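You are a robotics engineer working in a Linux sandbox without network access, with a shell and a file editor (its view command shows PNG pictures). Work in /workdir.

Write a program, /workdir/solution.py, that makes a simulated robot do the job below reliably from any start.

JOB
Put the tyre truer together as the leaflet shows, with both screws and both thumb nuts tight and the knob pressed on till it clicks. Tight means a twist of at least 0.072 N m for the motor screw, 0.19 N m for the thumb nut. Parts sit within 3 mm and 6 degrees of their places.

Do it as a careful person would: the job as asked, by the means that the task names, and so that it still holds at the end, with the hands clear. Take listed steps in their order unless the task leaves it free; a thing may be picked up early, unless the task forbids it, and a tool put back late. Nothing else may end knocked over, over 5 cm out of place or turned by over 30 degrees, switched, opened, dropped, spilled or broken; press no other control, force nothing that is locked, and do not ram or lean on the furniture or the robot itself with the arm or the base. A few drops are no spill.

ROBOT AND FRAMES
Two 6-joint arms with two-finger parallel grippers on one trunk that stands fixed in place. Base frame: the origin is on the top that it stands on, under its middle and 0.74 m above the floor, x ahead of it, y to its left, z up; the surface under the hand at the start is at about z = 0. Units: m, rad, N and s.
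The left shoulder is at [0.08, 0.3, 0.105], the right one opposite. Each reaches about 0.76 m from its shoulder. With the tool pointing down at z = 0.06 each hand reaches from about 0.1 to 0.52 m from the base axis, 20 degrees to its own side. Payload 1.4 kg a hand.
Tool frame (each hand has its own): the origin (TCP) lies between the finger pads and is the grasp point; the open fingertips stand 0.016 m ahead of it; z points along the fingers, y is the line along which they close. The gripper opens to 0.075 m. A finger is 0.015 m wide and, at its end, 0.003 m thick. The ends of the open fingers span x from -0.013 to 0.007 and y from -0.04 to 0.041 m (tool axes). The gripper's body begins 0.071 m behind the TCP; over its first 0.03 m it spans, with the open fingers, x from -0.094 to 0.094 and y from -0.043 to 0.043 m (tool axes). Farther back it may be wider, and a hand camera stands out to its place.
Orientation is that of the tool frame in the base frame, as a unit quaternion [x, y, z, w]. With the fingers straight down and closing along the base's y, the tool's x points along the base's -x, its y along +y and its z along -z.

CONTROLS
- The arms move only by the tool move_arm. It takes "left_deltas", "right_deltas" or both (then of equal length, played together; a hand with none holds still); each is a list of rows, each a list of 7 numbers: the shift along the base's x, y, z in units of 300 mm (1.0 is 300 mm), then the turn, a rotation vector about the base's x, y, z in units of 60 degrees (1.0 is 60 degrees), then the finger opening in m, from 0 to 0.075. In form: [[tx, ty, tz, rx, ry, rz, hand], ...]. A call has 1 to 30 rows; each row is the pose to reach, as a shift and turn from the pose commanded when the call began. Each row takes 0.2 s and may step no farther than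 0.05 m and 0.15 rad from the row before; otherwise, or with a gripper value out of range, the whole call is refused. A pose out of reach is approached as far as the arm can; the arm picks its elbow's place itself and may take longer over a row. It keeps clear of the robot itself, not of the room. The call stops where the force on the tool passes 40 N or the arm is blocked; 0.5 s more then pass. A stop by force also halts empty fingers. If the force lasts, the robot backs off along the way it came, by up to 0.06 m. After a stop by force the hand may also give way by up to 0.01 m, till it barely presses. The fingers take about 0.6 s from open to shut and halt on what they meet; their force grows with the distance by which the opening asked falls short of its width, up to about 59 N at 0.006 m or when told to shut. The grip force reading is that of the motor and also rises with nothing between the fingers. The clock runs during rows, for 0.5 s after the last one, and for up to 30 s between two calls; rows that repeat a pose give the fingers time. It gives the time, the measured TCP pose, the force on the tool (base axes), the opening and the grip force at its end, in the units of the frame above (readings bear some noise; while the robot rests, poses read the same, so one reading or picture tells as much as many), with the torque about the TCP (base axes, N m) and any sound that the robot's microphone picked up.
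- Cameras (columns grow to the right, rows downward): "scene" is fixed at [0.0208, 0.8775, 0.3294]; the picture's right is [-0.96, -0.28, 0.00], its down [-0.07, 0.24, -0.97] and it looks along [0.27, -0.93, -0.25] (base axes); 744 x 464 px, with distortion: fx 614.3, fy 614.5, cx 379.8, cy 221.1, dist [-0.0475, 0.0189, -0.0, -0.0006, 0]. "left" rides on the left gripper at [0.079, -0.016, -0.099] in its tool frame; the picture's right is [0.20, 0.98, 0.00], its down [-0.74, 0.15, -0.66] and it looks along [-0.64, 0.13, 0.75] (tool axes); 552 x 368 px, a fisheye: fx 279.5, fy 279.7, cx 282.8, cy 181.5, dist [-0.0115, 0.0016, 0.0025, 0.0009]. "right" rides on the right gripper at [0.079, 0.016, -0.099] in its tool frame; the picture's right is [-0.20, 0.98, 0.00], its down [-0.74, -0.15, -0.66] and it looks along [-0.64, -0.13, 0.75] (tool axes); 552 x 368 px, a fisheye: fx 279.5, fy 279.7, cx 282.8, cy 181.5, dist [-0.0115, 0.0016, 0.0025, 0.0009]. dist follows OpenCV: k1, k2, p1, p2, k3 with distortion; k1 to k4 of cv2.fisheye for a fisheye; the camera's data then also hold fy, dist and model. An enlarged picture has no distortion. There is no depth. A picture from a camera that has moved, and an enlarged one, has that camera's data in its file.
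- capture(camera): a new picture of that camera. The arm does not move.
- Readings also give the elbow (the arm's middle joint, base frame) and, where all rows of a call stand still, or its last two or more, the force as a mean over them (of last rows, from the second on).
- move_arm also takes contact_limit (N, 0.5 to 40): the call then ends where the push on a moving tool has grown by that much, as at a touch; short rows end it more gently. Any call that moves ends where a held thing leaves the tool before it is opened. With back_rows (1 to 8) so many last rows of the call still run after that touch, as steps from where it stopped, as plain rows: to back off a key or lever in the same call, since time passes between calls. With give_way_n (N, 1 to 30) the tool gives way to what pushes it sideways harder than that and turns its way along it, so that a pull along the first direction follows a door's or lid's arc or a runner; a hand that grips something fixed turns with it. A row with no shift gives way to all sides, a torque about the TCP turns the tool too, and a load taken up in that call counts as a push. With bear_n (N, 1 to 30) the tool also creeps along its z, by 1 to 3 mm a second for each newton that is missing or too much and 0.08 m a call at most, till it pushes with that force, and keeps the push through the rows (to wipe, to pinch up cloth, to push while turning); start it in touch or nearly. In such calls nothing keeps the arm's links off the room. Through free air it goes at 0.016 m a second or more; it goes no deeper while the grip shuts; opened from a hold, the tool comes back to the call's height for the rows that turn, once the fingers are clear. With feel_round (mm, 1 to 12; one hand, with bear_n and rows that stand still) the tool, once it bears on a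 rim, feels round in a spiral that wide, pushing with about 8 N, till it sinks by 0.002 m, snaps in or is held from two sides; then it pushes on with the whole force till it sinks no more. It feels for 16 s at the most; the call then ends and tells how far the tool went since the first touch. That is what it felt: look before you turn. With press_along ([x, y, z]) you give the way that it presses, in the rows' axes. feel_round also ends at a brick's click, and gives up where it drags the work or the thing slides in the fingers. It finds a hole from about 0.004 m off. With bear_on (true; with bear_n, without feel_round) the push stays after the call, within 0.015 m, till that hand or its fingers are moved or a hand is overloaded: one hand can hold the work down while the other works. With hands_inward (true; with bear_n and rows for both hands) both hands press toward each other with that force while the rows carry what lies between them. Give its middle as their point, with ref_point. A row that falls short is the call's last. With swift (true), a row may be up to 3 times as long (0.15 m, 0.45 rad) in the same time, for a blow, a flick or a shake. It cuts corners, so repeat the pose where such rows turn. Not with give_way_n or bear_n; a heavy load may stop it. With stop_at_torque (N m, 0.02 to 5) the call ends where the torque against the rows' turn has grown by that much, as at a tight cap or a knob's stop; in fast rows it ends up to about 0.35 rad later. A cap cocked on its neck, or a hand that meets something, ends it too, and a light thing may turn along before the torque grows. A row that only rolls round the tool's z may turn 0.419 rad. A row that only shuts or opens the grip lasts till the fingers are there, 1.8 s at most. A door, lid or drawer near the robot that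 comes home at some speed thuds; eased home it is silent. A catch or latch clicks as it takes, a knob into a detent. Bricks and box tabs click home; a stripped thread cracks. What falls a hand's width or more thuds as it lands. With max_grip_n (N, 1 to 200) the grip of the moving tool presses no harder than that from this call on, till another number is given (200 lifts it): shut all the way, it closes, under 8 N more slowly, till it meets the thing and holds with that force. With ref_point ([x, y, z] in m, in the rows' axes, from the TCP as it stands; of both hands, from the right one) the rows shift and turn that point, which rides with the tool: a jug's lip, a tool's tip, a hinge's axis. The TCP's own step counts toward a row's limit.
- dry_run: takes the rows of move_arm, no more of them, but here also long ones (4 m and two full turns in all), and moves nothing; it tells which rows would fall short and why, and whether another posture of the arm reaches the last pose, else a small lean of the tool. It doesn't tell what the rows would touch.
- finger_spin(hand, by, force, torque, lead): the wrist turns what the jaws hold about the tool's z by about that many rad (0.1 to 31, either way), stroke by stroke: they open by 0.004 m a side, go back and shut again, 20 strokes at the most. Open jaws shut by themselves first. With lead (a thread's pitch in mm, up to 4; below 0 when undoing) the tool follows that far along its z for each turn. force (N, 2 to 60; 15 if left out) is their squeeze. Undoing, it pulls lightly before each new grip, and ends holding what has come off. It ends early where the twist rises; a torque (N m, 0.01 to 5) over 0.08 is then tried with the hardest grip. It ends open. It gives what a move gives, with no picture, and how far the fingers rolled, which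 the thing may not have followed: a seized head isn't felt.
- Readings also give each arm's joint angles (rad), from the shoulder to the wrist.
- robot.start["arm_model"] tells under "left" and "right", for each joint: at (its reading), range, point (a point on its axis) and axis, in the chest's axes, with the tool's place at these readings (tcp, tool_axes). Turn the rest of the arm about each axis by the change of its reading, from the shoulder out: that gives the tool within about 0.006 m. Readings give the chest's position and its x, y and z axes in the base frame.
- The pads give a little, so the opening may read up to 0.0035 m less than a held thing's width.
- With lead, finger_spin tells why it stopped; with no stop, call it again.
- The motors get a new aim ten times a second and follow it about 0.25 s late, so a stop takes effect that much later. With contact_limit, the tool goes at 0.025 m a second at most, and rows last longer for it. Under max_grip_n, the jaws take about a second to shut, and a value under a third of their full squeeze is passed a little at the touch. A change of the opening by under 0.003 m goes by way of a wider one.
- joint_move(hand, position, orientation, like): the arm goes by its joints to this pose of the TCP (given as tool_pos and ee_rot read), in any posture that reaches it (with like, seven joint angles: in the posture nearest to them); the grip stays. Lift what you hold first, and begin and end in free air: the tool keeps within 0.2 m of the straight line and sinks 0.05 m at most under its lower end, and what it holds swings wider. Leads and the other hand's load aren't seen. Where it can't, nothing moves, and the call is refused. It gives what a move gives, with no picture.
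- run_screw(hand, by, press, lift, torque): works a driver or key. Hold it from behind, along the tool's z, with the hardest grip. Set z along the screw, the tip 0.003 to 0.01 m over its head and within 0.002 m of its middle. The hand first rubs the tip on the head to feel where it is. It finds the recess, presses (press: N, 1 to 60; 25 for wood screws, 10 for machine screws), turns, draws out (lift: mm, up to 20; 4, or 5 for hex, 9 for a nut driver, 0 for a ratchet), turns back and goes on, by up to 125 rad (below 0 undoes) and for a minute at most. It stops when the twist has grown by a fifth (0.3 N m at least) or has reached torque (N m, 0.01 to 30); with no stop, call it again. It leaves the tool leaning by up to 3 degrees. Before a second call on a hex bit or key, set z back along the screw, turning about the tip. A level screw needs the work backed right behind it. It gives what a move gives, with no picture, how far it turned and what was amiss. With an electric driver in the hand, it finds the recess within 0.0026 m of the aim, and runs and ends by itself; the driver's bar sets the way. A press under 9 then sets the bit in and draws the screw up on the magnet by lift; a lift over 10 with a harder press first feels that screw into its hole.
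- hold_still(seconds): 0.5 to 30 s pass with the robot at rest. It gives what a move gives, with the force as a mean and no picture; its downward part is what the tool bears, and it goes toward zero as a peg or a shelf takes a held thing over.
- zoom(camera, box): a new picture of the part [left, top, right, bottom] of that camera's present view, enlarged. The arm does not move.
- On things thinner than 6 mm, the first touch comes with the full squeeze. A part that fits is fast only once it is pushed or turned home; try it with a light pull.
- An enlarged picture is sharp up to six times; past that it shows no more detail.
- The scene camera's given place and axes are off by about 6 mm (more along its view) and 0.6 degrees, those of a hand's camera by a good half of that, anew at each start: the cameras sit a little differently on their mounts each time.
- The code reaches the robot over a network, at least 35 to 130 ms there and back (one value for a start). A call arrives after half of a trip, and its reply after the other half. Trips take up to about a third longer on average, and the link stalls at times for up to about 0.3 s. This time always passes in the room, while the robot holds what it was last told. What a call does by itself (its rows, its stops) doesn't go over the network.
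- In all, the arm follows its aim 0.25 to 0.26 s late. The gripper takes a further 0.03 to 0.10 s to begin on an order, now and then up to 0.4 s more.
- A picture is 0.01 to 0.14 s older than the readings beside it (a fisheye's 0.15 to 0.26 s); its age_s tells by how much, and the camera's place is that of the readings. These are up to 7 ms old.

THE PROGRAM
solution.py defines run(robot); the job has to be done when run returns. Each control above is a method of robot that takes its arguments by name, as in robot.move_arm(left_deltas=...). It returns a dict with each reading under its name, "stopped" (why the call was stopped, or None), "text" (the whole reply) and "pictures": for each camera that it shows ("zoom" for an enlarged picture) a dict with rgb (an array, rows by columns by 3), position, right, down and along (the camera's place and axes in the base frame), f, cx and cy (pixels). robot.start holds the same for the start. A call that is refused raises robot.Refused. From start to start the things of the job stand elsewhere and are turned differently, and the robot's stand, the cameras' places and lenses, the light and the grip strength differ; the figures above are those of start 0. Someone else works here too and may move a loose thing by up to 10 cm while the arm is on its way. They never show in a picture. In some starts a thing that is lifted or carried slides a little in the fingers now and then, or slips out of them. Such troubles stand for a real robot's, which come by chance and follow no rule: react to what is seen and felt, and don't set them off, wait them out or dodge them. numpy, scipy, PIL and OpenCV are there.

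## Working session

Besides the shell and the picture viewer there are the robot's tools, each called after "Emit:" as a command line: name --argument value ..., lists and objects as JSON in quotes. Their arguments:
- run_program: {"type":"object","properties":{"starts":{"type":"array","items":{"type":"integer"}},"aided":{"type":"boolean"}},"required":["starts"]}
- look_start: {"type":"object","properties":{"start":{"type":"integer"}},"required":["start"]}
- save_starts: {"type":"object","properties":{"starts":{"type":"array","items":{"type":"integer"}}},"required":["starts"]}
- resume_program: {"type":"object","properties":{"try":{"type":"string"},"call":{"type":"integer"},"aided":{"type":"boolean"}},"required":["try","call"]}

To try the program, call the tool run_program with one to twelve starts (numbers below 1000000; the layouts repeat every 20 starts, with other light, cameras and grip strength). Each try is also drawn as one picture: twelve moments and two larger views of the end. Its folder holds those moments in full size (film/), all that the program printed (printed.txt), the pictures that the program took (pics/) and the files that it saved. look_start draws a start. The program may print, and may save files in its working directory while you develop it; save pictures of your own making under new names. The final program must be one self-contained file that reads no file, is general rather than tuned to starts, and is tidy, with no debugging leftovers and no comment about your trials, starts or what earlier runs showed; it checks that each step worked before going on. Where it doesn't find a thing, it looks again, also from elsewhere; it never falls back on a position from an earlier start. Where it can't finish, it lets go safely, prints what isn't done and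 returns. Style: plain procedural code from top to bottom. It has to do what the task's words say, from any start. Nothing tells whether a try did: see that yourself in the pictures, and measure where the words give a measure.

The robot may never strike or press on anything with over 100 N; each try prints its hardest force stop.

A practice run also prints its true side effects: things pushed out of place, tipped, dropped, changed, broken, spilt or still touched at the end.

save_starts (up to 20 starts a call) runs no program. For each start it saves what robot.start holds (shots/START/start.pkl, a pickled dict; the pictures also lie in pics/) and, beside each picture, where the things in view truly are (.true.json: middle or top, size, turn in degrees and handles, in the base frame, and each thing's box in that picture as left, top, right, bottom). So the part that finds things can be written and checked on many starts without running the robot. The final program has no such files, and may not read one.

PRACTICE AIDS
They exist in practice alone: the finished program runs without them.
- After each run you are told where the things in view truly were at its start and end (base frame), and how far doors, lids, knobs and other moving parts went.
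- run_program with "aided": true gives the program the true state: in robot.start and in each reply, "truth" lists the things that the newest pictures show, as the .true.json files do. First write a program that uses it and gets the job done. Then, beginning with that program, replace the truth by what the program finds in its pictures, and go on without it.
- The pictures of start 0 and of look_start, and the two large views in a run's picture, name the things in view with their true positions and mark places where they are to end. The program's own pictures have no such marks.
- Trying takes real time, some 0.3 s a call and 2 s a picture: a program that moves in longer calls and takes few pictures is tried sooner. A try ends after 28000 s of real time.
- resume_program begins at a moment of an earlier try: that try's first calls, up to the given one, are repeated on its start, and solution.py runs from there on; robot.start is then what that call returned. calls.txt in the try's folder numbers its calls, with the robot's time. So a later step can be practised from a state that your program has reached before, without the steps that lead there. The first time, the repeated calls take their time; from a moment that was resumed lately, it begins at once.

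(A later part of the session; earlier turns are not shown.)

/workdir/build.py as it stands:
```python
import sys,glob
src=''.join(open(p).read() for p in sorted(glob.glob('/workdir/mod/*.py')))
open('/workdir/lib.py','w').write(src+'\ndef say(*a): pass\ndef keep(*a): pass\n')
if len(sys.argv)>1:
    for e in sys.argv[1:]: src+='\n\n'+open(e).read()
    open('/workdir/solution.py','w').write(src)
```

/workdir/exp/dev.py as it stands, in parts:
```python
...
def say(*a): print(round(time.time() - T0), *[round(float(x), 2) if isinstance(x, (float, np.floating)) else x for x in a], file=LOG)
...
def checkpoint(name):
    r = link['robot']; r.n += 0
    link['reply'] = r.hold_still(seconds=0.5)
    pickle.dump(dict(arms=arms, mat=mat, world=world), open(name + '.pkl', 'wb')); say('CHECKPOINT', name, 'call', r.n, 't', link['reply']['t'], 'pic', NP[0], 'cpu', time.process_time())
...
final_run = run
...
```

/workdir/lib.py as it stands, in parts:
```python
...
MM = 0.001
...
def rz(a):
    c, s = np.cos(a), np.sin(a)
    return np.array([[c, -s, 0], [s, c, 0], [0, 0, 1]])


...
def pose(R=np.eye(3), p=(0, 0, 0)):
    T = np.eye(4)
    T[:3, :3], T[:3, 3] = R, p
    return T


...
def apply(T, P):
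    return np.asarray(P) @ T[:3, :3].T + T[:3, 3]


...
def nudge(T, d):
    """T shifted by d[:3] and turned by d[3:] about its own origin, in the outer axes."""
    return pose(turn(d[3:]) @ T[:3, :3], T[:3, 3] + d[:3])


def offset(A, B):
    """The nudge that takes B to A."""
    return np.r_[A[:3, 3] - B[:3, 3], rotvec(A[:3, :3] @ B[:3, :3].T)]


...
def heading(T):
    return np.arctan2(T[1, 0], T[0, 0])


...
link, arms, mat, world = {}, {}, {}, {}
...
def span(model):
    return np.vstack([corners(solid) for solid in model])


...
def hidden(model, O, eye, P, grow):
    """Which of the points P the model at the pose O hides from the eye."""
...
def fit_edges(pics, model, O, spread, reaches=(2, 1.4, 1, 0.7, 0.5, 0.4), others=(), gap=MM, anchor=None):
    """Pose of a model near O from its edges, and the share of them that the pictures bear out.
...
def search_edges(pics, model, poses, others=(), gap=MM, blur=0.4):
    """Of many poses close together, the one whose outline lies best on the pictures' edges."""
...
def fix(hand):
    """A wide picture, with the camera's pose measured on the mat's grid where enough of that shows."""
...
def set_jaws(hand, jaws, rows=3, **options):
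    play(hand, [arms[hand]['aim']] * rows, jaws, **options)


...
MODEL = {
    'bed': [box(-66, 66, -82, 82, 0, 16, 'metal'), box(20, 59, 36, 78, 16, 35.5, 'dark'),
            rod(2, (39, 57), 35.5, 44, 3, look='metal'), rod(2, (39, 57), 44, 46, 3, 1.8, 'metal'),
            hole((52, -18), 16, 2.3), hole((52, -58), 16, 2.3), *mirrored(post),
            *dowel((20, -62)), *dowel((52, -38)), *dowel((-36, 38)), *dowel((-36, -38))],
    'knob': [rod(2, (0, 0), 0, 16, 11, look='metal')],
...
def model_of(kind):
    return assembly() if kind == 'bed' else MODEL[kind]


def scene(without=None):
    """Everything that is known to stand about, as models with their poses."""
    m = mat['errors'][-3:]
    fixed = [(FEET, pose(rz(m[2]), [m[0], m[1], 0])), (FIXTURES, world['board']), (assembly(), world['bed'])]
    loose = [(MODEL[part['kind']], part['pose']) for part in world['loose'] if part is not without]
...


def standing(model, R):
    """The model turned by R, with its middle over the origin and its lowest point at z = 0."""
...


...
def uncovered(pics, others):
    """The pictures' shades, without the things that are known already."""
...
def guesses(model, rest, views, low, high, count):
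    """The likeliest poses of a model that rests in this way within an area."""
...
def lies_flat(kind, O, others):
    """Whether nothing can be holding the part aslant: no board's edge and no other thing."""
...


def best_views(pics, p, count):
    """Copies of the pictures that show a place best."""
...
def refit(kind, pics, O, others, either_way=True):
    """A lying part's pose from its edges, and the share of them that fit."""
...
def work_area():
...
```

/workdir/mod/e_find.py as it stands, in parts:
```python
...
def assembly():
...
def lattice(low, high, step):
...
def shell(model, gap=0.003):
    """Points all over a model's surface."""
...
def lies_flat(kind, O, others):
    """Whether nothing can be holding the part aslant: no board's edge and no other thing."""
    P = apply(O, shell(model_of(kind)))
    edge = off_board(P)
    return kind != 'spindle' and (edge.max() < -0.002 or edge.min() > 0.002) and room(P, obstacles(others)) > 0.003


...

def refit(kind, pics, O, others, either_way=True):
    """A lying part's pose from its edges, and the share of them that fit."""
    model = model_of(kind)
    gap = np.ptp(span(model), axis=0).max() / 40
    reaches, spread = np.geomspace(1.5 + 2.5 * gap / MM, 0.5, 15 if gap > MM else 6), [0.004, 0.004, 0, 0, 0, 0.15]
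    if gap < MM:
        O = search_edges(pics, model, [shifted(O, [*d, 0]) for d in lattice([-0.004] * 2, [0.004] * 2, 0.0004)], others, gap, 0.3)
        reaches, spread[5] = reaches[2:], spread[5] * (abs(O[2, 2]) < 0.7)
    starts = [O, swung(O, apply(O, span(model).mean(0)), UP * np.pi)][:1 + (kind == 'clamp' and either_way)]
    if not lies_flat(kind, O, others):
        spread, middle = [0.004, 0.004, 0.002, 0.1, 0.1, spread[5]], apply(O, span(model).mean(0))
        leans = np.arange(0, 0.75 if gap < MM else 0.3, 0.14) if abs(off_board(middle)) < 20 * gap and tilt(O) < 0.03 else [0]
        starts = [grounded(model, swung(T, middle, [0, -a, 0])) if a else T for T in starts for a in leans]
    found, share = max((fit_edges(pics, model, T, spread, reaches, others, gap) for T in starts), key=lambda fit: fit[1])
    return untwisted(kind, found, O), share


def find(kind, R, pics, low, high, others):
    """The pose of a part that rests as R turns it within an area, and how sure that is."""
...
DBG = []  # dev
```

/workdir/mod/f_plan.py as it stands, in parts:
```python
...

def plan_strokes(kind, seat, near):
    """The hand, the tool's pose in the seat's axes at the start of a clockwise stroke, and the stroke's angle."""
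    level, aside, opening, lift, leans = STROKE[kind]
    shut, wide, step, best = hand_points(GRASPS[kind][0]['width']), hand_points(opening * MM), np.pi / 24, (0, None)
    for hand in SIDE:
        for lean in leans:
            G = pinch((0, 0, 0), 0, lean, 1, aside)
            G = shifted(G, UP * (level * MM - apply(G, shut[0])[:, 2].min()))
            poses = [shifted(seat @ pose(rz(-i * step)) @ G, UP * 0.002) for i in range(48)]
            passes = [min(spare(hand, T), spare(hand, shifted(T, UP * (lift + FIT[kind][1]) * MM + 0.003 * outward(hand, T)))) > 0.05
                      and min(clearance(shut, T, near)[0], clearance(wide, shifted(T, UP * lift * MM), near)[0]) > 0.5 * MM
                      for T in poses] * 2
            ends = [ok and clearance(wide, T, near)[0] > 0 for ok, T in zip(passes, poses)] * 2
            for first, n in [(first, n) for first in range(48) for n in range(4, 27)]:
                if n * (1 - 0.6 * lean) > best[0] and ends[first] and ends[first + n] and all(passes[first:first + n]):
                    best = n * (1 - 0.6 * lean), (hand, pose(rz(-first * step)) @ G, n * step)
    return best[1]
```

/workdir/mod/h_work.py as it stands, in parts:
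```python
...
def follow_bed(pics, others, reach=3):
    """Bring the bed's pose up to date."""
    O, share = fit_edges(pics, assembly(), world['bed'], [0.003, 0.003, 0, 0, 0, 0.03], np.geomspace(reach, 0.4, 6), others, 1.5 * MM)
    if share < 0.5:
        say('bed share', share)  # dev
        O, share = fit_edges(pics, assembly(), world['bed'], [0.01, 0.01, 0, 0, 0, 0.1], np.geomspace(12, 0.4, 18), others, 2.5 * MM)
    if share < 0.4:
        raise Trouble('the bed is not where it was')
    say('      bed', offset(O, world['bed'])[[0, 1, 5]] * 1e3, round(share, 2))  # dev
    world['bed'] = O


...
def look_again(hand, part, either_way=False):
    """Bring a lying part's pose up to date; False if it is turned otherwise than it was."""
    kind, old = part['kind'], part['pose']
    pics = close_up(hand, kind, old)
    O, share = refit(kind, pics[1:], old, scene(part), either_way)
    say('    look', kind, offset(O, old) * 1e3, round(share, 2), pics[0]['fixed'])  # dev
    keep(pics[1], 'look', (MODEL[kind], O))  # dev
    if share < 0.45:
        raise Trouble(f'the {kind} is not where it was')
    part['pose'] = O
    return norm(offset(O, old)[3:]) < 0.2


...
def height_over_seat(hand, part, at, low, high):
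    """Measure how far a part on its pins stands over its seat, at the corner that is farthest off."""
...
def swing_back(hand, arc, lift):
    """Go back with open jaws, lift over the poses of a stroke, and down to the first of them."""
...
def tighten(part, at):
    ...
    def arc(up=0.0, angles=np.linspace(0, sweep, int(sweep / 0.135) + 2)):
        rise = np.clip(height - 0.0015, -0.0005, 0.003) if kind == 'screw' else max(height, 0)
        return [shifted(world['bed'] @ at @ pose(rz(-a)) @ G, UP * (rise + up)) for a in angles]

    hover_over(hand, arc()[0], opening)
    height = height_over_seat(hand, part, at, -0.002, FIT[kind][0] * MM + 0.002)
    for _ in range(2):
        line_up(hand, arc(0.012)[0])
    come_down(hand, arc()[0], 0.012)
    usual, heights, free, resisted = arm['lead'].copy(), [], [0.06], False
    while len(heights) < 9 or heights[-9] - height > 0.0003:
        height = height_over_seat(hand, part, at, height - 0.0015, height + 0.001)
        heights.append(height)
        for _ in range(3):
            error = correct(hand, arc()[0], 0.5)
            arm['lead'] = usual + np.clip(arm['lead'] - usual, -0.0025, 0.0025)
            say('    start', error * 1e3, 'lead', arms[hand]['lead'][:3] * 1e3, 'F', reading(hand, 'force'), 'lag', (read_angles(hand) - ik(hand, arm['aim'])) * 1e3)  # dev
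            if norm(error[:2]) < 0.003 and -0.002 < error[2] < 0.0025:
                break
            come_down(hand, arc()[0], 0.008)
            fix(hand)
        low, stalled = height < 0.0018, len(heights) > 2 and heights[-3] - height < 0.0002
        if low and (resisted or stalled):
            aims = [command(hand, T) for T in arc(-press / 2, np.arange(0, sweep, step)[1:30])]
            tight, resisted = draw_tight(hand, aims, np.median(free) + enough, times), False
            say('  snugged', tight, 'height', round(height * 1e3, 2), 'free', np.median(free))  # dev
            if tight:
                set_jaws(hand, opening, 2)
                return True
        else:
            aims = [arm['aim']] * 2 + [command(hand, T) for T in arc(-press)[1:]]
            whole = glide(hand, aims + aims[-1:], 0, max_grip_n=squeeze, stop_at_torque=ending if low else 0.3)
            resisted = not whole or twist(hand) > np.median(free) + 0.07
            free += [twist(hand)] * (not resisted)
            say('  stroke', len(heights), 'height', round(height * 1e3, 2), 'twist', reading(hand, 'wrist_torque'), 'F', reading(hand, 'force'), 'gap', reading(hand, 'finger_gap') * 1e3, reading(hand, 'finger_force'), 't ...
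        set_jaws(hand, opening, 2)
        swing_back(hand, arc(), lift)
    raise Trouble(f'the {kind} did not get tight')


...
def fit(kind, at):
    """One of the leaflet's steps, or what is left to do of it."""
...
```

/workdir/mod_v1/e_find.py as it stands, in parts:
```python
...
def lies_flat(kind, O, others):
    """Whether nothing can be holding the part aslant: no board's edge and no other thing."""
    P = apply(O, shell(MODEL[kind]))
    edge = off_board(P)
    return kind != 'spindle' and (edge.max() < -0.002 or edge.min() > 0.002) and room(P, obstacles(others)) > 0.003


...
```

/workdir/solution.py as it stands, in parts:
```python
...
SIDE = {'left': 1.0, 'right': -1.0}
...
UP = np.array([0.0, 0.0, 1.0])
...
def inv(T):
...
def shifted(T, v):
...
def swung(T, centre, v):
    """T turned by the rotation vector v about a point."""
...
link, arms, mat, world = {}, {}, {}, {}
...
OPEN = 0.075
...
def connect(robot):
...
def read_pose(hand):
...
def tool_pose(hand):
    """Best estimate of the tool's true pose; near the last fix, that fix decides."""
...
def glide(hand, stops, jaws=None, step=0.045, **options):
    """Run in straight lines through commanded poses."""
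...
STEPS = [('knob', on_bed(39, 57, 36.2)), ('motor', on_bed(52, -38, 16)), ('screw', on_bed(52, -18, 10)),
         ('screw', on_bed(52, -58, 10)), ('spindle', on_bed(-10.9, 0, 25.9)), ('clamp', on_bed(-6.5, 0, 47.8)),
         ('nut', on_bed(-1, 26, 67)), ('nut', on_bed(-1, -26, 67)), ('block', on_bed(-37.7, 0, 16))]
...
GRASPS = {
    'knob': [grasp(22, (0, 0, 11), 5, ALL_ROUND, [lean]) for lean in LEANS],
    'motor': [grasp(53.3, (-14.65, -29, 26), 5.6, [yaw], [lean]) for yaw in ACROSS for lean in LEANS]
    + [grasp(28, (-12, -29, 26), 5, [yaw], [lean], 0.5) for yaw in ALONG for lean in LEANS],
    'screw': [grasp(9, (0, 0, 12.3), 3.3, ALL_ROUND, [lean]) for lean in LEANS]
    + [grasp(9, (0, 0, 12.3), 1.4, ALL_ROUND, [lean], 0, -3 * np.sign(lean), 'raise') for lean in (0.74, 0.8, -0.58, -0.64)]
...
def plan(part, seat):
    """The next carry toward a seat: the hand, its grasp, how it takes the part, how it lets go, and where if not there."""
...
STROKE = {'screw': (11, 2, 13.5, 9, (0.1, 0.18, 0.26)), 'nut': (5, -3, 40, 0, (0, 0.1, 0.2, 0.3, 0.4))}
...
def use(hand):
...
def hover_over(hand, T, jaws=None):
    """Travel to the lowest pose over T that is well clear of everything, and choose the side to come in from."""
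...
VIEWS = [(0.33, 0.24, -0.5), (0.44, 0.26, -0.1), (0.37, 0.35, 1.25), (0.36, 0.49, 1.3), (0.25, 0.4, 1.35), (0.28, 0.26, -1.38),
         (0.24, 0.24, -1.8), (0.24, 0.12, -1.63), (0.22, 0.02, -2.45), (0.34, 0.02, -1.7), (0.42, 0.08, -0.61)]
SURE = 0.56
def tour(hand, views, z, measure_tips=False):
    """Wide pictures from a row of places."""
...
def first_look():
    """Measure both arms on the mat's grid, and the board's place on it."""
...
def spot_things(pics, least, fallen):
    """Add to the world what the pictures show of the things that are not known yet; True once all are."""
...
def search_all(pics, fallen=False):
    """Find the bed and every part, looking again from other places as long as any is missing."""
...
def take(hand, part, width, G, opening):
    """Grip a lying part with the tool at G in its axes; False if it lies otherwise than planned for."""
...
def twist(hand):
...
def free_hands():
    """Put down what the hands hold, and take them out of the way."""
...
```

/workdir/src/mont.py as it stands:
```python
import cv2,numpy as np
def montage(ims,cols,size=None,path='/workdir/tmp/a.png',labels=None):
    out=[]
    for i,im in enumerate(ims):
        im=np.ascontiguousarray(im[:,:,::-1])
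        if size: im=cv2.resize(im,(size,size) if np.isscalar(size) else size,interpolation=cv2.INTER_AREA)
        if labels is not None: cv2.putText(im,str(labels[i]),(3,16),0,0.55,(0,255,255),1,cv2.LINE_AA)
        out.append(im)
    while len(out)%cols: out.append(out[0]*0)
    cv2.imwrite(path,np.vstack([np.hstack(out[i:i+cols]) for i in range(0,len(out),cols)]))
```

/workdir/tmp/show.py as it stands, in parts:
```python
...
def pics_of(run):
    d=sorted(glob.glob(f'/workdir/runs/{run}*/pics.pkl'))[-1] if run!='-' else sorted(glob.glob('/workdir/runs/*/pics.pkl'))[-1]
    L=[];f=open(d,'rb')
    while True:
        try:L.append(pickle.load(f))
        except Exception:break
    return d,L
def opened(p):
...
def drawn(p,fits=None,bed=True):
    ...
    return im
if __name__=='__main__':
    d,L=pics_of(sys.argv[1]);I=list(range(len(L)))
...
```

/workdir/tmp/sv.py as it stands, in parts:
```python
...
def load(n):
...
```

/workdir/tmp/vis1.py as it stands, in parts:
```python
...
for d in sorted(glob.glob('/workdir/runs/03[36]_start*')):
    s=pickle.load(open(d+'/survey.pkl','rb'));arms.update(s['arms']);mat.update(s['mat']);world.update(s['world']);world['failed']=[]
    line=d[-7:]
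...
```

```bash
cd /workdir; for d in runs/03[36]_start*; do echo -n "${d:5} "; grep -h "found bed" $d/log.txt | head -2 | cut -d' ' -f4- | tr '\n' ' '; echo -n " first: "; grep -h -m1 "      bed" $d/log.txt | cut -c1-60; done; grep -c "bed share" runs/036*/log.txt
cd tmp; cat > bed1.py <<'EOF'
from show import *
import lib
def survey(run):
    d,L=pics_of(run); s=pickle.load(open(d.replace('pics.pkl','survey.pkl'),'rb'))
    P=[opened(p) for p in L[:22] if p['fixed']]
    arms.update(s['arms']);mat.update(s['mat']);world.update(s['world'])
    return P,d
if __name__=='__main__':
    P,d=survey(sys.argv[1]);old=world['bed'];world.update(bed=None,loose=[])
    model=model_of('bed');views=uncovered(P,scene())
    found=guesses(model,standing(model,np.eye(3)),views,*work_area(),4)
    ims=[]
    for sc,O in found:
        V=best_views(P,apply(O,span(model).mean(0)),4)
        O2,sh=refit('bed',V,O,scene())
        print(round(sc,2),O[:3,3]*1e3,round(np.degrees(heading(O)),1),'->',O2[:3,3]*1e3,round(np.degrees(heading(O2)),1),round(sh,2),lies_flat('bed',O,scene()))
        if not ims: ims=[drawn(v,[(model,O2)],False) for v in V]
    montage(ims,2,size=552)
EOF
python bed1.py 036_start44
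```

```text
033_start20 0.55 [384.05  72.32   6.  ] 0.76 [381.44  72.22   6.  ]  first: 323       bed [ 0.06 -0.11 -1.72] 0.62
033_start21 0.75 [323.47 -68.19   6.  ] 0.63 [324.35 -69.5    6.  ]  first: 208       bed [ 0.02 -0.01 -3.75] 0.75
033_start22 0.77 [371.4  -27.76   6.  ] 0.61 [370.55 -29.03   6.  ]  first: 229       bed [-0.04 -0.34 -0.19] 0.62
033_start23 0.76 [376.24 -30.07   6.  ] 0.61 [375.92 -30.54   6.  ]  first: 224       bed [-0.23 -0.31 -1.41] 0.65
033_start24 0.56 [ 378.57 -123.57    6.  ] 0.68 [ 382.91 -123.79    6.  ]  first: 230       bed [ 4.23 -0.01 -3.81] 0.68
033_start25 0.75 [324.7   70.61   6.  ] 0.73 [325.33  69.8    6.  ]  first: 205       bed [ 0.03 -0.06 -2.13] 0.72
033_start26 0.76 [372.61 -29.57   6.  ] 0.72 [372.93 -30.61   6.  ]  first: 227       bed [-0.02 -0.25 -0.49] 0.61
033_start27 0.73 [359.52   8.61   6.  ]  first: 220       bed [-0.18 -0.02 -2.93] 0.62
033_start28 0.76 [374.76  25.08   6.  ] 0.77 [374.8   25.06   6.  ]  first: 374       bed [-0.44 -0.03 -2.63] 0.77
033_start29 0.75 [337.44 -59.99   6.  ] 0.61 [337.93 -60.91   6.  ]  first: 218       bed [-0.12 -0.04  0.67] 0.72
033_start30 0.76 [325.44  16.53   6.  ] 0.77 [325.43  16.49   6.  ]  first: 197       bed [-0.01 -0.07 -3.54] 0.75
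033_start31 0.77 [379.75  78.33   6.  ] 0.65 [378.34  78.15   6.  ]  first: 458       bed [ 0.09  0.03 -2.28] 0.72
036_start32 0.76 [378.3  -22.67   6.  ] 0.71 [378.72 -23.62   6.  ]  first: 204       bed [-0.36 -0.09  0.21] 0.74
036_start33 0.75 [322.15 -71.48   6.  ]  first: 210       bed [ 0.02  0.05 -0.36] 0.73
036_start34 0.73 [326.34  21.18   6.  ] 0.73 [326.43  21.21   6.  ]  first: 357       bed [ 0.05  0.05 -6.52] 0.73
036_start35 0.77 [375.89 -21.29   6.  ]  first: 180       bed [-0.33 -0.14 -3.61] 0.68
036_start36 0.76 [373.42 -78.9    6.  ]  first: 211       bed [-0.04 -0.07 -2.38] 0.67
036_start37 0.76 [374.2   18.03   6.  ] 0.74 [374.78  17.73   6.  ]  first: 199       bed [-0.14 -0.15  2.  ] 0.72
036_start38 0.76 [379.94 -22.28   6.  ]  first: 201       bed [-0.21  0.01  1.47] 0.71
036_start39 0.74 [320.26  22.49   6.  ] 0.73 [320.32  22.33   6.  ]  first: 177       bed [-0.23 -0.15 -1.41] 0.68
036_start44 0.52 [ 376.92 -128.31    6.  ] 0.57 [ 380.27 -127.09    6.  ]  first: 399       bed [ 1.23  1.62 31.42] 0.76
036_start45 0.74 [317.61  72.02   6.  ]  first: 199       bed [ 0.   -0.09  2.08] 0.8
036_start46 0.77 [379.15 -34.78   6.  ]  first: 205       bed [ 0.07 -0.16 -0.21] 0.6
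036_start47 0.78 [366.42   6.96   6.  ] 0.74 [366.64   6.16   6.  ]  first: 199       bed [-0.11 -0.02 -1.77] 0.62
runs/036_start32/log.txt:0
runs/036_start33/log.txt:0
runs/036_start34/log.txt:0
runs/036_start35/log.txt:0
runs/036_start36/log.txt:0
runs/036_start37/log.txt:0
runs/036_start38/log.txt:0
runs/036_start39/log.txt:0
runs/036_start44/log.txt:2
runs/036_start45/log.txt:0
runs/036_start46/log.txt:0
runs/036_start47/log.txt:2
0.78 [ 373.3  -131.58    6.  ] -2.9 -> [ 376.92 -128.31    6.  ] -2.3 0.26 True
0.68 [ 373.3  -131.58    6.  ] -176.6 -> [ 373.37 -130.99    6.  ] -176.0 0.22 True
0.55 [ 373.3 -126.9    6. ] 114.3 -> [ 373.23 -126.11    6.  ] 114.8 0.14 True
0.52 [ 373.3 -126.9    6. ] -113.7 -> [ 374.06 -128.05    6.  ] -114.5 0.18 True
```

View /workdir/tmp/a.png

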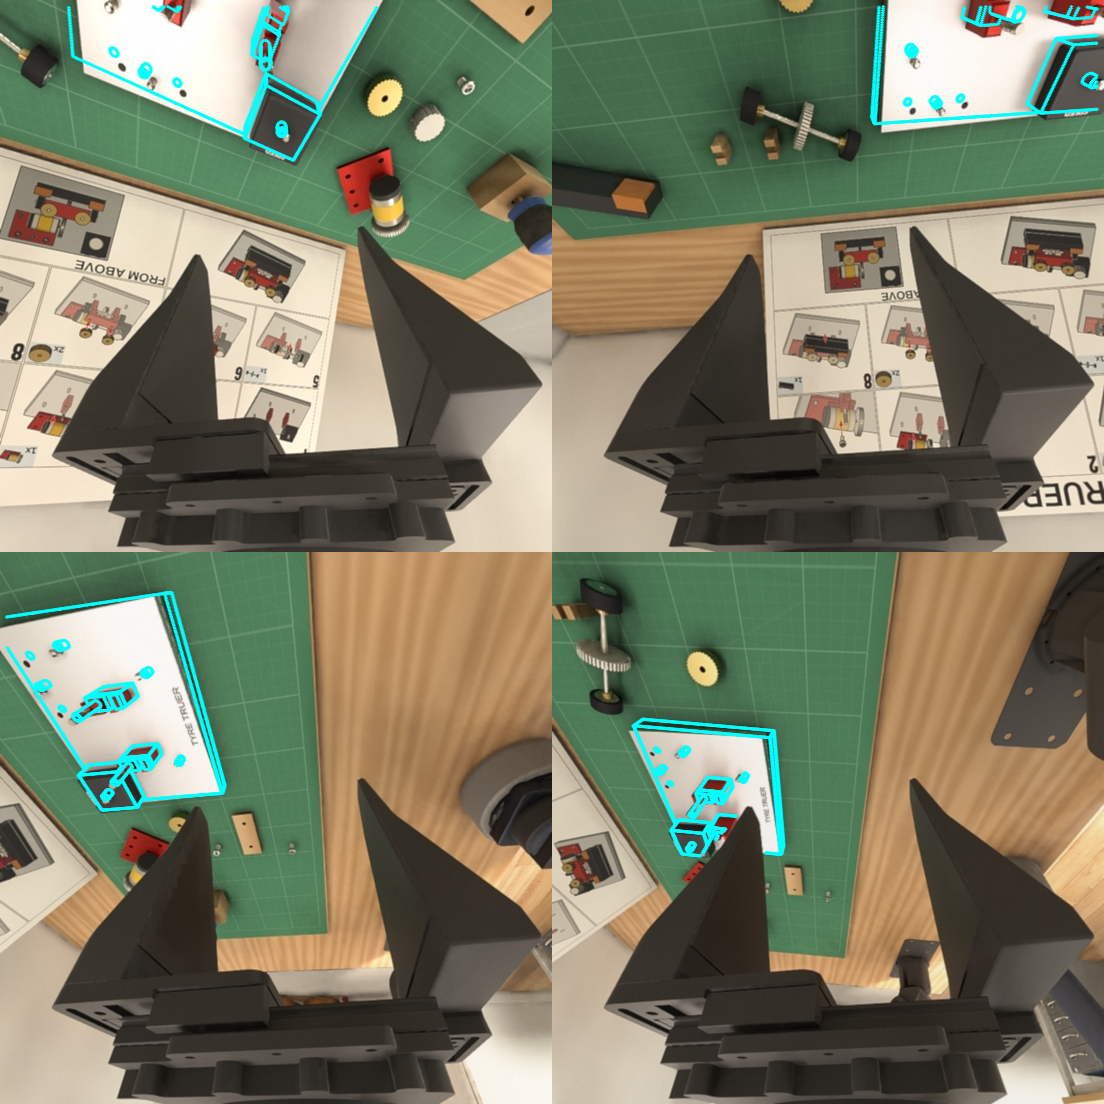

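```bash
cd /workdir; cp -r mod mod_v4; python - <<'EOF'
import re
def sub(f,a,b):
    s=open(f).read(); assert s.count(a)==1,(f,a,s.count(a)); open(f,'w').write(s.replace(a,b))
sub('mod/e_find.py','''def refit(kind, pics, O, others, either_way=True):
    """A lying part's pose from its edges, and the share of them that fit."""
    model = model_of(kind)
''','''def refit_bed(pics, O, others):
    """The bed's pose from its edges where it is only roughly known, and the share of them that fit."""
    tries = [nudge(O, np.r_[d, 0, 0, 0, a]) for d in lattice([-0.015] * 2, [0.015] * 2, 0.0015) for a in np.linspace(-0.1, 0.1, 11)]
    O = search_edges(pics, assembly(), tries, others, 3 * MM, 1.5)
    return fit_edges(pics, assembly(), O, [0.004, 0.004, 0, 0, 0, 0.05], np.geomspace(3, 0.4, 9), others, 2 * MM)


def refit(kind, pics, O, others, either_way=True):
    """A lying part's pose from its edges, and the share of them that fit."""
    if kind == 'bed':
        return refit_bed(pics, O, others)
    model = MODEL[kind]
''')
sub('mod/e_find.py',"P = apply(O, shell(model_of(kind)))\n    edge","P = apply(O, shell(MODEL[kind]))\n    edge")
sub('mod/g_move.py',"O, share = fit_edges(pics, assembly(), world['bed'], [0.01, 0.01, 0, 0, 0, 0.1], np.geomspace(12, 0.4, 18), others, 2.5 * MM)",
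 "O, share = max((O, share), refit_bed(pics, world['bed'], others), key=lambda fit: fit[1])")
sub('mod/h_work.py',"    part['pose'] = O\n    return (apply(O, span(model))","    part['pose'], world['released'] = O, part\n    return (apply(O, span(model))")
sub('mod/f_plan.py','''def plan_strokes(kind, seat, near):
    """The hand, the tool's pose in the seat's axes at the start of a clockwise stroke, and the stroke's angle."""
''','''def in_sight(hand, T, kind, seat):
    """Whether the hand's camera, with the tool at T, sees most of a seated part's top past the other things on the bed."""
    P = span(MODEL[kind])
    top = apply(seat, P[P[:, 2] > P[:, 2].max() - 0.1 * MM])
    return hidden(assembly(), world['bed'], (T @ arms[hand]['mount'])[:3, 3], top, 2 * MM).mean() < 0.3


def plan_strokes(kind, seat, near):
    """The hand, the tool's pose in the seat's axes at the start of a clockwise stroke, and the stroke's angle."""
''')
sub('mod/f_plan.py','''            for first, n in [(first, n) for first in range(48) for n in range(4, 27)]:
                if n * (1 - 0.6 * lean) > best[0] and ends[first] and ends[first + n] and all(passes[first:first + n]):
                    best = n * (1 - 0.6 * lean), (hand, pose(rz(-first * step)) @ G, n * step)
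''','''            sees = [ok and in_sight(hand, T, kind, seat) for ok, T in zip(passes, poses)] * 2
            for first, n in [(first, n) for first in range(48) for n in range(4, 27)]:
                worth = n * (1 - 0.6 * lean) * max(sees[first], 0.9 * sees[first + n])
                if worth > best[0] and ends[first] and ends[first + n] and all(passes[first:first + n]):
                    best = worth, (hand, pose(rz(-first * step)) @ G, n * step)
''')
sub('mod/h_work.py','''    usual, heights, free, resisted = arm['lead'].copy(), [], [0.06], False
    while len(heights) < 9 or heights[-9] - height > 0.0003:
        height = height_over_seat(hand, part, at, height - 0.0015, height + 0.001)
        heights.append(height)
''','''    usual, heights, free, resisted = arm['lead'].copy(), [], [0.06], False
    blind_start = not in_sight(hand, arc()[0], kind, world['bed'] @ at)
    while len(heights) < 9 or heights[-9] - height > 0.0003:
        if blind_start:
            follow_bed([fix(hand)], [(MODEL[kind], part['pose'])], 2)
        else:
            height = height_over_seat(hand, part, at, height - 0.0015, height + 0.001)
        heights.append(height)
''')
sub('mod/h_work.py','''        set_jaws(hand, opening, 2)
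        swing_back(hand, arc(), lift)
''','''        set_jaws(hand, opening, 2)
        if blind_start:
            swing_back(hand, arc(lift)[::-1], 0)
            height = height_over_seat(hand, part, at, height - 0.0015, height + 0.001)
        swing_back(hand, arc(), lift)
''')
EOF
python build.py exp/dev.py; cd tmp; cat > bed2.py <<'EOF'
from bed1 import *
import time
for d in sorted(glob.glob('/workdir/runs/03[36]_start*')):
    P,d=survey(d.split('/')[-1]);old=world['bed'];world.update(bed=None,loose=[]);t0=time.time();DBG.clear()
    O,s=find('bed',np.eye(3),P,*work_area(),scene())
    print(d.split('/')[-2],round(s,2),offset(O,old)[[0,1,5]]*1e3,[(round(a,2),round(b,2)) for _,a,b in DBG],round(time.time()-t0,1),flush=True)
EOF
python bed2.py & python vis1.py > v.txt; wait; cut -c1-130 v.txt
```

```text
033_start20 0.76 [ 0.08  0.02 -0.69] [(np.float64(0.77), np.float64(0.76)), (np.float64(0.68), np.float64(0.29))] 5.3
033_start21 0.75 [-0.03  0.   -0.47] [(np.float64(0.77), np.float64(0.73)), (np.float64(0.72), np.float64(0.33))] 5.5
033_start22 0.77 [-0.02  0.   -0.17] [(np.float64(0.78), np.float64(0.76)), (np.float64(0.71), np.float64(0.31))] 4.8
033_start23 0.76 [-0.    0.01 -0.01] [(np.float64(0.79), np.float64(0.74)), (np.float64(0.71), np.float64(0.29))] 5.2
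033_start24 0.73 [4.16 0.02 0.73] [(np.float64(0.76), np.float64(0.7)), (np.float64(0.67), np.float64(0.28))] 4.5
033_start25 0.76 [-0.01 -0.02 -0.14] [(np.float64(0.77), np.float64(0.74)), (np.float64(0.69), np.float64(0.28))] 5.1
033_start26 0.76 [ 0.04 -0.   -1.38] [(np.float64(0.78), np.float64(0.75)), (np.float64(0.72), np.float64(0.36))] 4.8
033_start27 0.74 [-0.01  0.01  0.08] [(np.float64(0.78), np.float64(0.7)), (np.float64(0.72), np.float64(0.26))] 5.2
033_start28 0.48 [-0.03  0.05  0.16] [(np.float64(0.53), np.float64(0.44)), (np.float64(0.49), np.float64(0.19)), (np.float64(0.39), np.float64(0.15)), (np.float64(0.44), np.float64(0.22))] 10.3
033_start29 0.75 [-0.02  0.01 -0.41] [(np.float64(0.79), np.float64(0.72)), (np.float64(0.72), np.float64(0.27))] 4.5
033_start30 0.77 [ 0.02 -0.01 -0.64] [(np.float64(0.79), np.float64(0.75)), (np.float64(0.74), np.float64(0.3))] 5.0
033_start31 0.77 [ 0.01  0.01 -0.11] [(np.float64(0.76), np.float64(0.77)), (np.float64(0.69), np.float64(0.31))] 4.7
036_start32 0.77 [-0.01  0.01 -0.08] [(np.float64(0.8), np.float64(0.73)), (np.float64(0.73), np.float64(0.3))] 4.6
036_start33 0.49 [50.    0.02 -0.92] [(np.float64(0.58), np.float64(0.4)), (np.float64(0.55), np.float64(0.2)), (np.float64(0.46), np.float64(0.24))] 6.5
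036_start34 0.78 [ 0.38  0.1  -7.1 ] [(np.float64(0.81), np.float64(0.76)), (np.float64(0.75), np.float64(0.31))] 5.1
036_start35 0.78 [-0.   -0.01 -0.26] [(np.float64(0.79), np.float64(0.77)), (np.float64(0.71), np.float64(0.32))] 4.8
036_start36 0.75 [-0.01  0.02  0.08] [(np.float64(0.76), np.float64(0.74)), (np.float64(0.69), np.float64(0.33))] 4.4
036_start37 0.76 [ 0.   -0.01 -0.45] [(np.float64(0.79), np.float64(0.73)), (np.float64(0.71), np.float64(0.26))] 5.3
036_start38 0.76 [-0.04 -0.02 -0.3 ] [(np.float64(0.8), np.float64(0.72)), (np.float64(0.72), np.float64(0.32))] 4.8
036_start39 0.76 [-0.02 -0.01 -0.22] [(np.float64(0.78), np.float64(0.74)), (np.float64(0.7), np.float64(0.25))] 4.8
036_start44 0.75 [ 4.56  2.81 38.87] [(np.float64(0.78), np.float64(0.72)), (np.float64(0.68), np.float64(0.26))] 4.4
036_start45 0.74 [-0.08 -0.06  0.52] [(np.float64(0.76), np.float64(0.73)), (np.float64(0.67), np.float64(0.34))] 4.5
036_start46 0.77 [0.   0.01 0.01] [(np.float64(0.78), np.float64(0.76)), (np.float64(0.72), np.float64(0.27))] 5.0
036_start47 0.78 [-0.    0.02 -0.24] [(np.float64(0.78), np.float64(0.77)), (np.float64(0.71), np.float64(0.34))] 4.9
start20 | l 180 l0.10 16 16 16 9 0 0 0 0 0 0 7 16 16 | l 150 l0.26 16 16 16 16 0 0 0 9 16 16 16
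start21 | r 172 l0.10 16 16 13 5 0 0 0 0 0 7 16 16 | r 188 l0.10 16 16 16 16 16 16 16 7 4 11 16 16 16
start22 | r 120 l0.18 16 16 9 0 0 0 0 0 0 | r 188 l0.10 16 16 16 16 16 16 16 6 4 11 16 16 16
start23 | r 172 l0.10 16 16 13 5 0 0 0 0 0 7 16 16 | r 180 l0.10 16 16 16 16 16 16 16 7 3 9 16 16 16
start24 | r 180 l0.10 16 16 8 0 0 0 0 0 0 7 16 16 16 | r 195 l0.10 16 16 16 16 16 16 16 0 0 11 16 16 16 16
start25 | l 172 l0.10 16 16 16 5 0 0 0 0 0 1 13 16 | l 195 l0.10 16 16 16 16 16 16 16 0 2 11 16 16 16 16
start26 | r 172 l0.10 16 16 15 7 0 0 0 3 0 9 16 16 | r 180 l0.10 16 16 16 16 16 16 16 9 6 13 16 16 16
start27 | l 135 l0.18 0 0 0 0 0 0 0 11 16 16 | r 172 l0.10 16 16 16 16 16 16 16 6 6 13 16 16
start28 | l 135 l0.18 0 0 0 0 0 0 0 10 16 16 | l 127 l0.26 16 16 16 6 0 0 7 16 16
start29 | r 172 l0.10 16 16 10 0 0 0 0 0 0 5 16 16 | r 188 l0.10 16 16 16 16 16 16 16 5 0 9 16 16 16
start30 | r 158 l0.10 16 16 9 0 0 0 0 0 0 7 16 | l 195 l0.10 16 16 16 16 16 16 11 3 9 16 16 16 16 16
start31 | l 180 l0.10 16 16 16 13 5 0 0 0 1 0 9 16 16 | l 195 l0.10 16 16 16 16 16 16 16 6 6 13 16 16 16 16
start32 | r 165 l0.10 16 16 15 5 0 0 0 0 0 7 16 16 | r 180 l0.10 16 16 16 16 16 16 16 8 4 11 16 16 16
start33 | r 172 l0.10 16 16 16 7 0 0 0 3 0 9 16 16 | r 188 l0.10 16 16 16 16 16 16 16 9 6 13 16 16 16
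start34 | l 142 l0.10 16 7 0 0 0 0 0 5 16 16 | l 195 l0.10 16 16 16 16 16 16 10 3 9 16 16 16 16 16
start35 | r 172 l0.10 16 16 11 3 0 0 0 0 0 7 16 16 | r 180 l0.10 16 16 16 16 16 16 16 6 4 11 16 16 16
start36 | r 172 l0.10 16 16 11 5 0 0 0 0 0 9 16 16 | r 188 l0.10 16 16 16 16 16 16 16 6 6 11 16 16 16
start37 | l 135 l0.18 0 0 0 0 0 0 0 11 16 16 | r 158 l0.18 16 16 16 16 16 16 16 11 0 0 10
start38 | r 165 l0.10 16 16 15 7 0 0 0 0 0 7 16 16 | r 180 l0.10 16 16 16 16 16 16 16 8 6 11 16 16 16
start39 | r 158 l0.10 16 16 16 7 0 0 0 0 0 7 16 | l 195 l0.10 16 16 16 16 16 16 14 6 10 16 16 16 16 16
start44 | r 180 l0.10 16 16 13 5 0 0 0 0 0 7 16 16 16 | r 195 l0.10 16 16 16 16 16 16 16 6 4 11 16 16 16 16
start45 | l 172 l0.10 16 16 16 9 3 0 0 3 2 7 16 16 | l 195 l0.10 16 16 16 16 16 16 16 8 9 16 16 16 16 16
start46 | r 172 l0.10 16 16 13 5 0 0 0 1 0 9 16 16 | r 180 l0.10 16 16 16 16 16 16 16 6 6 13 16 16 16
start47 | l 135 l0.18 0 0 0 0 0 0 0 11 16 16 | r 172 l0.10 16 16 16 16 16 16 16 7 3 9 16 16Traceback (most recent call last):
  File "<stdin>", line 21, in <module>
  File "<stdin>", line 3, in sub
AssertionError: ('mod/g_move.py', "O, share = fit_edges(pics, assembly(), world['bed'], [0.01, 0.01, 0, 0, 0, 0.1], np.geomspace(12, 0.4, 18), others, 2.5 * MM)", 0)
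```

```bash
cd /workdir; grep -l "def follow_bed" mod/*; cat > tmp/ed.py <<'EOF'
import glob
def sub(a,b):
    hits=[f for f in glob.glob('/workdir/mod/*.py') if a in open(f).read()]
    assert len(hits)==1 and open(hits[0]).read().count(a)==1,(hits,a)
    s=open(hits[0]).read(); open(hits[0],'w').write(s.replace(a,b))
EOF
cd tmp; python - <<'EOF'
from ed import sub
sub("O, share = fit_edges(pics, assembly(), world['bed'], [0.01, 0.01, 0, 0, 0, 0.1], np.geomspace(12, 0.4, 18), others, 2.5 * MM)",
 "O, share = max((O, share), refit_bed(pics, world['bed'], others), key=lambda fit: fit[1])")
sub("    part['pose'] = O\n    return (apply(O, span(model))","    part['pose'], world['released'] = O, part\n    return (apply(O, span(model))")
sub('''def plan_strokes(kind, seat, near):
    """The hand, the tool's pose in the seat's axes at the start of a clockwise stroke, and the stroke's angle."""
''','''def in_sight(hand, T, kind, seat):
    """Whether the hand's camera, with the tool at T, sees most of a seated part's top past the other things on the bed."""
    P = span(MODEL[kind])
    top = apply(seat, P[P[:, 2] > P[:, 2].max() - 0.1 * MM])
    return hidden(assembly(), world['bed'], (T @ arms[hand]['mount'])[:3, 3], top, 2 * MM).mean() < 0.3


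def plan_strokes(kind, seat, near):
    """The hand, the tool's pose in the seat's axes at the start of a clockwise stroke, and the stroke's angle."""
''')
sub('''            for first, n in [(first, n) for first in range(48) for n in range(4, 27)]:
                if n * (1 - 0.6 * lean) > best[0] and ends[first] and ends[first + n] and all(passes[first:first + n]):
                    best = n * (1 - 0.6 * lean), (hand, pose(rz(-first * step)) @ G, n * step)
''','''            sees = [ok and in_sight(hand, T, kind, seat) for ok, T in zip(passes, poses)] * 2
            for first, n in [(first, n) for first in range(48) for n in range(4, 27)]:
                worth = n * (1 - 0.6 * lean) * max(sees[first], 0.9 * sees[first + n])
                if worth > best[0] and ends[first] and ends[first + n] and all(passes[first:first + n]):
                    best = worth, (hand, pose(rz(-first * step)) @ G, n * step)
''')
sub('''    usual, heights, free, resisted = arm['lead'].copy(), [], [0.06], False
    while len(heights) < 9 or heights[-9] - height > 0.0003:
        height = height_over_seat(hand, part, at, height - 0.0015, height + 0.001)
        heights.append(height)
''','''    usual, heights, free, resisted = arm['lead'].copy(), [], [0.06], False
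    blind_start = not in_sight(hand, arc()[0], kind, world['bed'] @ at)
    while len(heights) < 9 or heights[-9] - height > 0.0003:
        if blind_start:
            follow_bed([fix(hand)], [(MODEL[kind], part['pose'])], 2)
        else:
            height = height_over_seat(hand, part, at, height - 0.0015, height + 0.001)
        heights.append(height)
''')
sub('''        set_jaws(hand, opening, 2)
        swing_back(hand, arc(), lift)
''','''        set_jaws(hand, opening, 2)
        if blind_start:
            swing_back(hand, arc(lift)[::-1], 0)
            height = height_over_seat(hand, part, at, height - 0.0015, height + 0.001)
        swing_back(hand, arc(), lift)
''')
EOF
cd ..; python build.py exp/dev.py; cd tmp; python vis1.py | cut -c1-130; grep -h "strokes" ../runs/036_start37/log.txt ../runs/036_start47/log.txt
```

```text
mod/h_work.py
start20 | l 180 l0.10 16 16 16 9 0 0 0 0 0 0 7 16 16 | l 150 l0.26 16 16 16 16 0 0 0 9 16 16 16
start21 | r 172 l0.10 16 16 13 5 0 0 0 0 0 7 16 16 | r 188 l0.10 16 16 16 16 16 16 16 7 4 11 16 16 16
start22 | r 120 l0.18 16 16 9 0 0 0 0 0 0 | r 188 l0.10 16 16 16 16 16 16 16 6 4 11 16 16 16
start23 | r 172 l0.10 16 16 13 5 0 0 0 0 0 7 16 16 | r 180 l0.10 16 16 16 16 16 16 16 7 3 9 16 16 16
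start24 | r 180 l0.10 16 16 8 0 0 0 0 0 0 7 16 16 16 | r 195 l0.10 16 16 16 16 16 16 16 0 0 11 16 16 16 16
start25 | l 172 l0.10 16 16 16 5 0 0 0 0 0 1 13 16 | l 195 l0.10 16 16 16 16 16 16 16 0 2 11 16 16 16 16
start26 | r 172 l0.10 16 16 15 7 0 0 0 3 0 9 16 16 | r 180 l0.10 16 16 16 16 16 16 16 9 6 13 16 16 16
start27 | l 135 l0.18 0 0 0 0 0 0 0 11 16 16 | r 172 l0.10 16 16 16 16 16 16 16 6 6 13 16 16
start28 | l 135 l0.18 0 0 0 0 0 0 0 10 16 16 | l 127 l0.26 16 16 16 6 0 0 7 16 16
start29 | r 172 l0.10 16 16 10 0 0 0 0 0 0 5 16 16 | r 188 l0.10 16 16 16 16 16 16 16 5 0 9 16 16 16
start30 | r 158 l0.10 16 16 9 0 0 0 0 0 0 7 16 | l 195 l0.10 16 16 16 16 16 16 11 3 9 16 16 16 16 16
start31 | l 180 l0.10 16 16 16 13 5 0 0 0 1 0 9 16 16 | l 195 l0.10 16 16 16 16 16 16 16 6 6 13 16 16 16 16
start32 | r 165 l0.10 16 16 15 5 0 0 0 0 0 7 16 16 | r 180 l0.10 16 16 16 16 16 16 16 8 4 11 16 16 16
start33 | r 172 l0.10 16 16 16 7 0 0 0 3 0 9 16 16 | r 188 l0.10 16 16 16 16 16 16 16 9 6 13 16 16 16
start34 | l 142 l0.10 16 7 0 0 0 0 0 5 16 16 | l 195 l0.10 16 16 16 16 16 16 10 3 9 16 16 16 16 16
start35 | r 172 l0.10 16 16 11 3 0 0 0 0 0 7 16 16 | r 180 l0.10 16 16 16 16 16 16 16 6 4 11 16 16 16
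start36 | r 172 l0.10 16 16 11 5 0 0 0 0 0 9 16 16 | r 188 l0.10 16 16 16 16 16 16 16 6 6 11 16 16 16
start37 | l 135 l0.18 0 0 0 0 0 0 0 11 16 16 | r 158 l0.18 16 16 16 16 16 16 16 11 0 0 10
start38 | r 165 l0.10 16 16 15 7 0 0 0 0 0 7 16 16 | r 180 l0.10 16 16 16 16 16 16 16 8 6 11 16 16 16
start39 | r 158 l0.10 16 16 16 7 0 0 0 0 0 7 16 | l 195 l0.10 16 16 16 16 16 16 14 6 10 16 16 16 16 16
start44 | r 180 l0.10 16 16 13 5 0 0 0 0 0 7 16 16 16 | r 195 l0.10 16 16 16 16 16 16 16 6 4 11 16 16 16 16
start45 | l 172 l0.10 16 16 16 9 3 0 0 3 2 7 16 16 | l 195 l0.10 16 16 16 16 16 16 16 8 9 16 16 16 16 16
start46 | r 172 l0.10 16 16 13 5 0 0 0 1 0 9 16 16 | r 180 l0.10 16 16 16 16 16 16 16 6 6 13 16 16 16
start47 | l 135 l0.18 0 0 0 0 0 0 0 11 16 16 | r 172 l0.10 16 16 16 16 16 16 16 7 3 9 16 16
437 strokes left 135.0 lean 0.18 yaw 29.99
708 strokes left 135.0 lean 0.18 yaw 29.94
459 strokes left 135.0 lean 0.18 yaw 29.93
957 strokes left 135.0 lean 0.18 yaw 29.34
```

```bash
cd /workdir; for d in runs/03[1236]_start*; do if grep -q "GAP" $d/log.txt; then echo "== $d"; grep -B4 -A14 "GAP" $d/log.txt | grep -v "travel.*170" | cut -c1-200; k=$(grep -A1 GAP $d/log.txt | grep -o "the [a-z]* slip" | cut -d' ' -f2 | head -1); grep -E "found $k" $d/log.txt | cut -c1-120; fi; done; grep -c "slid?" runs/03[36]*/log.txt | grep -v ":0"
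```

```text
== runs/032_start2
456   gripped clamp 23.9 51.8
460       in hand [ -0.24   0.1    0.28 -10.08  -2.69  -4.63] 0.8
462 CUT stopped in row 8 (right hand): the held thing left the tool; the commanded pose is now the measured one {} aim [ 0.67  0.51 -0.37 -0.27  0.2   0.91] read [ 0.2  -0.46  0.65 -0.34 -0.25 -0.6 ]
462   travel right z 0.13 to [366.52 -50.97 119.21] t 257.1
462 GAP 0.0 [ 210.26 -289.16  113.97]
462 TROUBLE the clamp slipped out of the fingers
142 found clamp 0.91 (array([ 224.49, -294.31,    6.1 ]), 153, 2)
538 found clamp 0.9 (array([ 218.62, -292.25,    6.  ]), 153, 2)
== runs/033_start20
418   gripped motor 52.4 59.1
425       in hand [ 0.24  0.16 -0.19 -0.69 -3.63  1.86] 0.85
431 CUT stopped in row 13 (left hand): the held thing left the tool; the commanded pose is now the measured one {} aim [-0.55  0.64 -0.67 -0.08  0.02  0.51] read [-0.21  0.36 -0.25 -0.07 -0.16 -1.36]
431   travel left z 0.14 to [402.51  48.43 100.  ] t 203.5
431 GAP 0.0 [407.44 238.64 142.16]
431 TROUBLE the motor slipped out of the fingers
262 found motor 0.85 (array([381.65, 234.71,   6.  ]), 161, 0)
570 found motor 0.9 (array([386.95, 237.01,   6.  ]), 160, 0)
== runs/033_start30
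427   gripped motor 52.4 53.8
433       in hand [ 0.12  0.12 -0.2  -1.12  3.01  3.77] 0.89
436 CUT stopped in row 9 (left hand): the held thing left the tool; the commanded pose is now the measured one {} aim [-0.73  0.59 -0.66 -0.09  0.07  0.73] read [ 0.08  0.32 -0.2  -0.15 -0.16 -1.45]
436   travel left z 0.15 to [345.95  -7.03  99.9 ] t 226.2
436 GAP 0.0 [411.   335.48 139.42]
436 TROUBLE the motor slipped out of the fingers
141 found motor 0.87 (array([411.72, 239.24,   6.  ]), 174, 0)
389 found motor 0.81 (array([400.04, 302.89,   6.  ]), -172, 0)
578 found motor 0.8 (array([400.27, 305.09,   6.  ]), -173, 0)
== runs/036_start34
178   gripped knob 20.8 55.2
184       in hand [ 0.16  0.05 -0.04 -1.51 -0.15  0.01] 0.84
192 CUT stopped in row 30 (left hand): the held thing left the tool; the commanded pose is now the measured one {} aim [-0.53  0.5  -0.26 -0.25 -0.   -0.5 ] read [-0.52  0.49 -0.25 -0.25  0.   -0.5 ]
192   travel left z 0.1 to [364.92  78.39  85.41] t 99.0
192 GAP 0.0 [381.9  134.88  97.46]
192 TROUBLE the knob slipped in the fingers
148 found knob 0.88 (array([414.6 , 302.25,   6.  ]), 0, 0)
306 found knob 0.9 (array([389.61, 163.34,   6.  ]), 0, 0)
runs/036_start35/log.txt:2
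runs/036_start46/log.txt:2
```

```bash
cd /workdir
cat > exp/t1.py <<'EOF'
START = int(os.getcwd().split('start')[-1])
rng = np.random.default_rng(START)
real_play, real_tighten, real_put_in = play, tighten, put_in

def drop_on_way(hand, goal, lo=0.0, hi=0.75):
    """Travel toward goal and let the load slide out on the way."""
    global play
    load = arms[hand]['load']
    def leaky(h, aims, jaws=None, **o):
        if h != hand: return real_play(h, aims, jaws, **o)
        k = min(max(1, int(rng.uniform(lo, hi) * len(aims))), 26)
        arm = arms[h]; part = aims[:k + 4]
        rows = [[*map(float, offset(T, arm['aim']) / np.repeat([0.3, np.pi / 3], 3)), 0.0 if i < k else min(load['width'] + 0.004, OPEN)] for i, T in enumerate(part)]
        link['reply'] = link['robot'].move_arm(**{h + '_deltas': rows}); arm['aim'] = read_pose(h)
        say('DROP', load['part']['kind'], 'row', k, 'of', len(aims), 'at', aims[k - 1][:3, 3] * 1e3, link['reply'].get('heard'))
        arm['jaws'] = 0; set_jaws(h, 0)
        return False
    use(hand); play = leaky
    try: hover_over(hand, goal)
    finally: play = real_play

def drop_all(robot):
    connect(robot); search_all(first_look()); checkpoint('survey')
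    for kind, at in STEPS:
        try:
            part = next(p for p in world['loose'] if p['kind'] == kind)
            hand, i, (_, G, opening), (_, H, _), stage = plan(part, world['bed'] @ at)
            if not take(hand, part, GRASPS[kind][i]['width'], G, opening) and not take(hand, part, GRASPS[kind][i]['width'], G, opening): continue
            world['loose'] = [p for p in world['loose'] if p is not part]
            drop_on_way(hand, shifted(world['bed'] @ at if stage is None else stage, UP * 0.01) @ H)
        except (Trouble, StopIteration) as t: say('T', t)
    free_hands()
    pics = [pic for hand in SIDE for pic in tour(hand, VIEWS, 0.17)]
    world.update(bed=None, loose=[]); spot_things(pics, SURE, True); checkpoint('after')

def undo_test(part, at):
    """Tighten, then measure the twist that undoes, then tighten again."""
    real_tighten(part, at)
    hand = next(h for h in arms if not arms[h]['parked']); kind = part['kind']
    seat = world['bed'] @ at; T = tool_pose(hand); step = 0.03 if kind == 'screw' else 0.012
    set_jaws(hand, 0, 4, max_grip_n=200); A = arms[hand]['aim']; centre = apply(A @ inv(T), seat[:3, 3]); out = [twist(hand)]
    for i in range(1, 16):
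        glide(hand, [swung(A, centre, UP * step * i)]); out.append(twist(hand))
    set_jaws(hand, STROKE[kind][2] * MM, 2); free = []
    for i in range(16, 19):
        glide(hand, [swung(A, centre, UP * step * i)]); free.append(twist(hand))
    say('UNDO', kind, np.array(out), 'open', np.array(free))
    return real_tighten(part, at)

dropped = []
def put_in_dropping(hand, at):
    if arms[hand]['load']['part']['kind'] == 'screw' and len(dropped) <= len([k for k, _ in world['fitted'] if k == 'screw']):
        dropped.append(1)
        drop_on_way(hand, shifted(world['bed'] @ at, UP * 0.01) @ inv(arms[hand]['load']['held']), 0.0, 0.4)
    real_put_in(hand, at)

def main(robot):
    global tighten, put_in, STEPS
    if START in (0, 1, 2, 3, 5): return drop_all(robot)
    if START in (7, 8, 17): tighten = undo_test
    else: put_in = put_in_dropping; STEPS = STEPS[1:4]
    final_run(robot)
EOF
python build.py exp/dev.py exp/t1.py; python -c "import ast;ast.parse(open('solution.py').read())"
```

```text
(no output)
```

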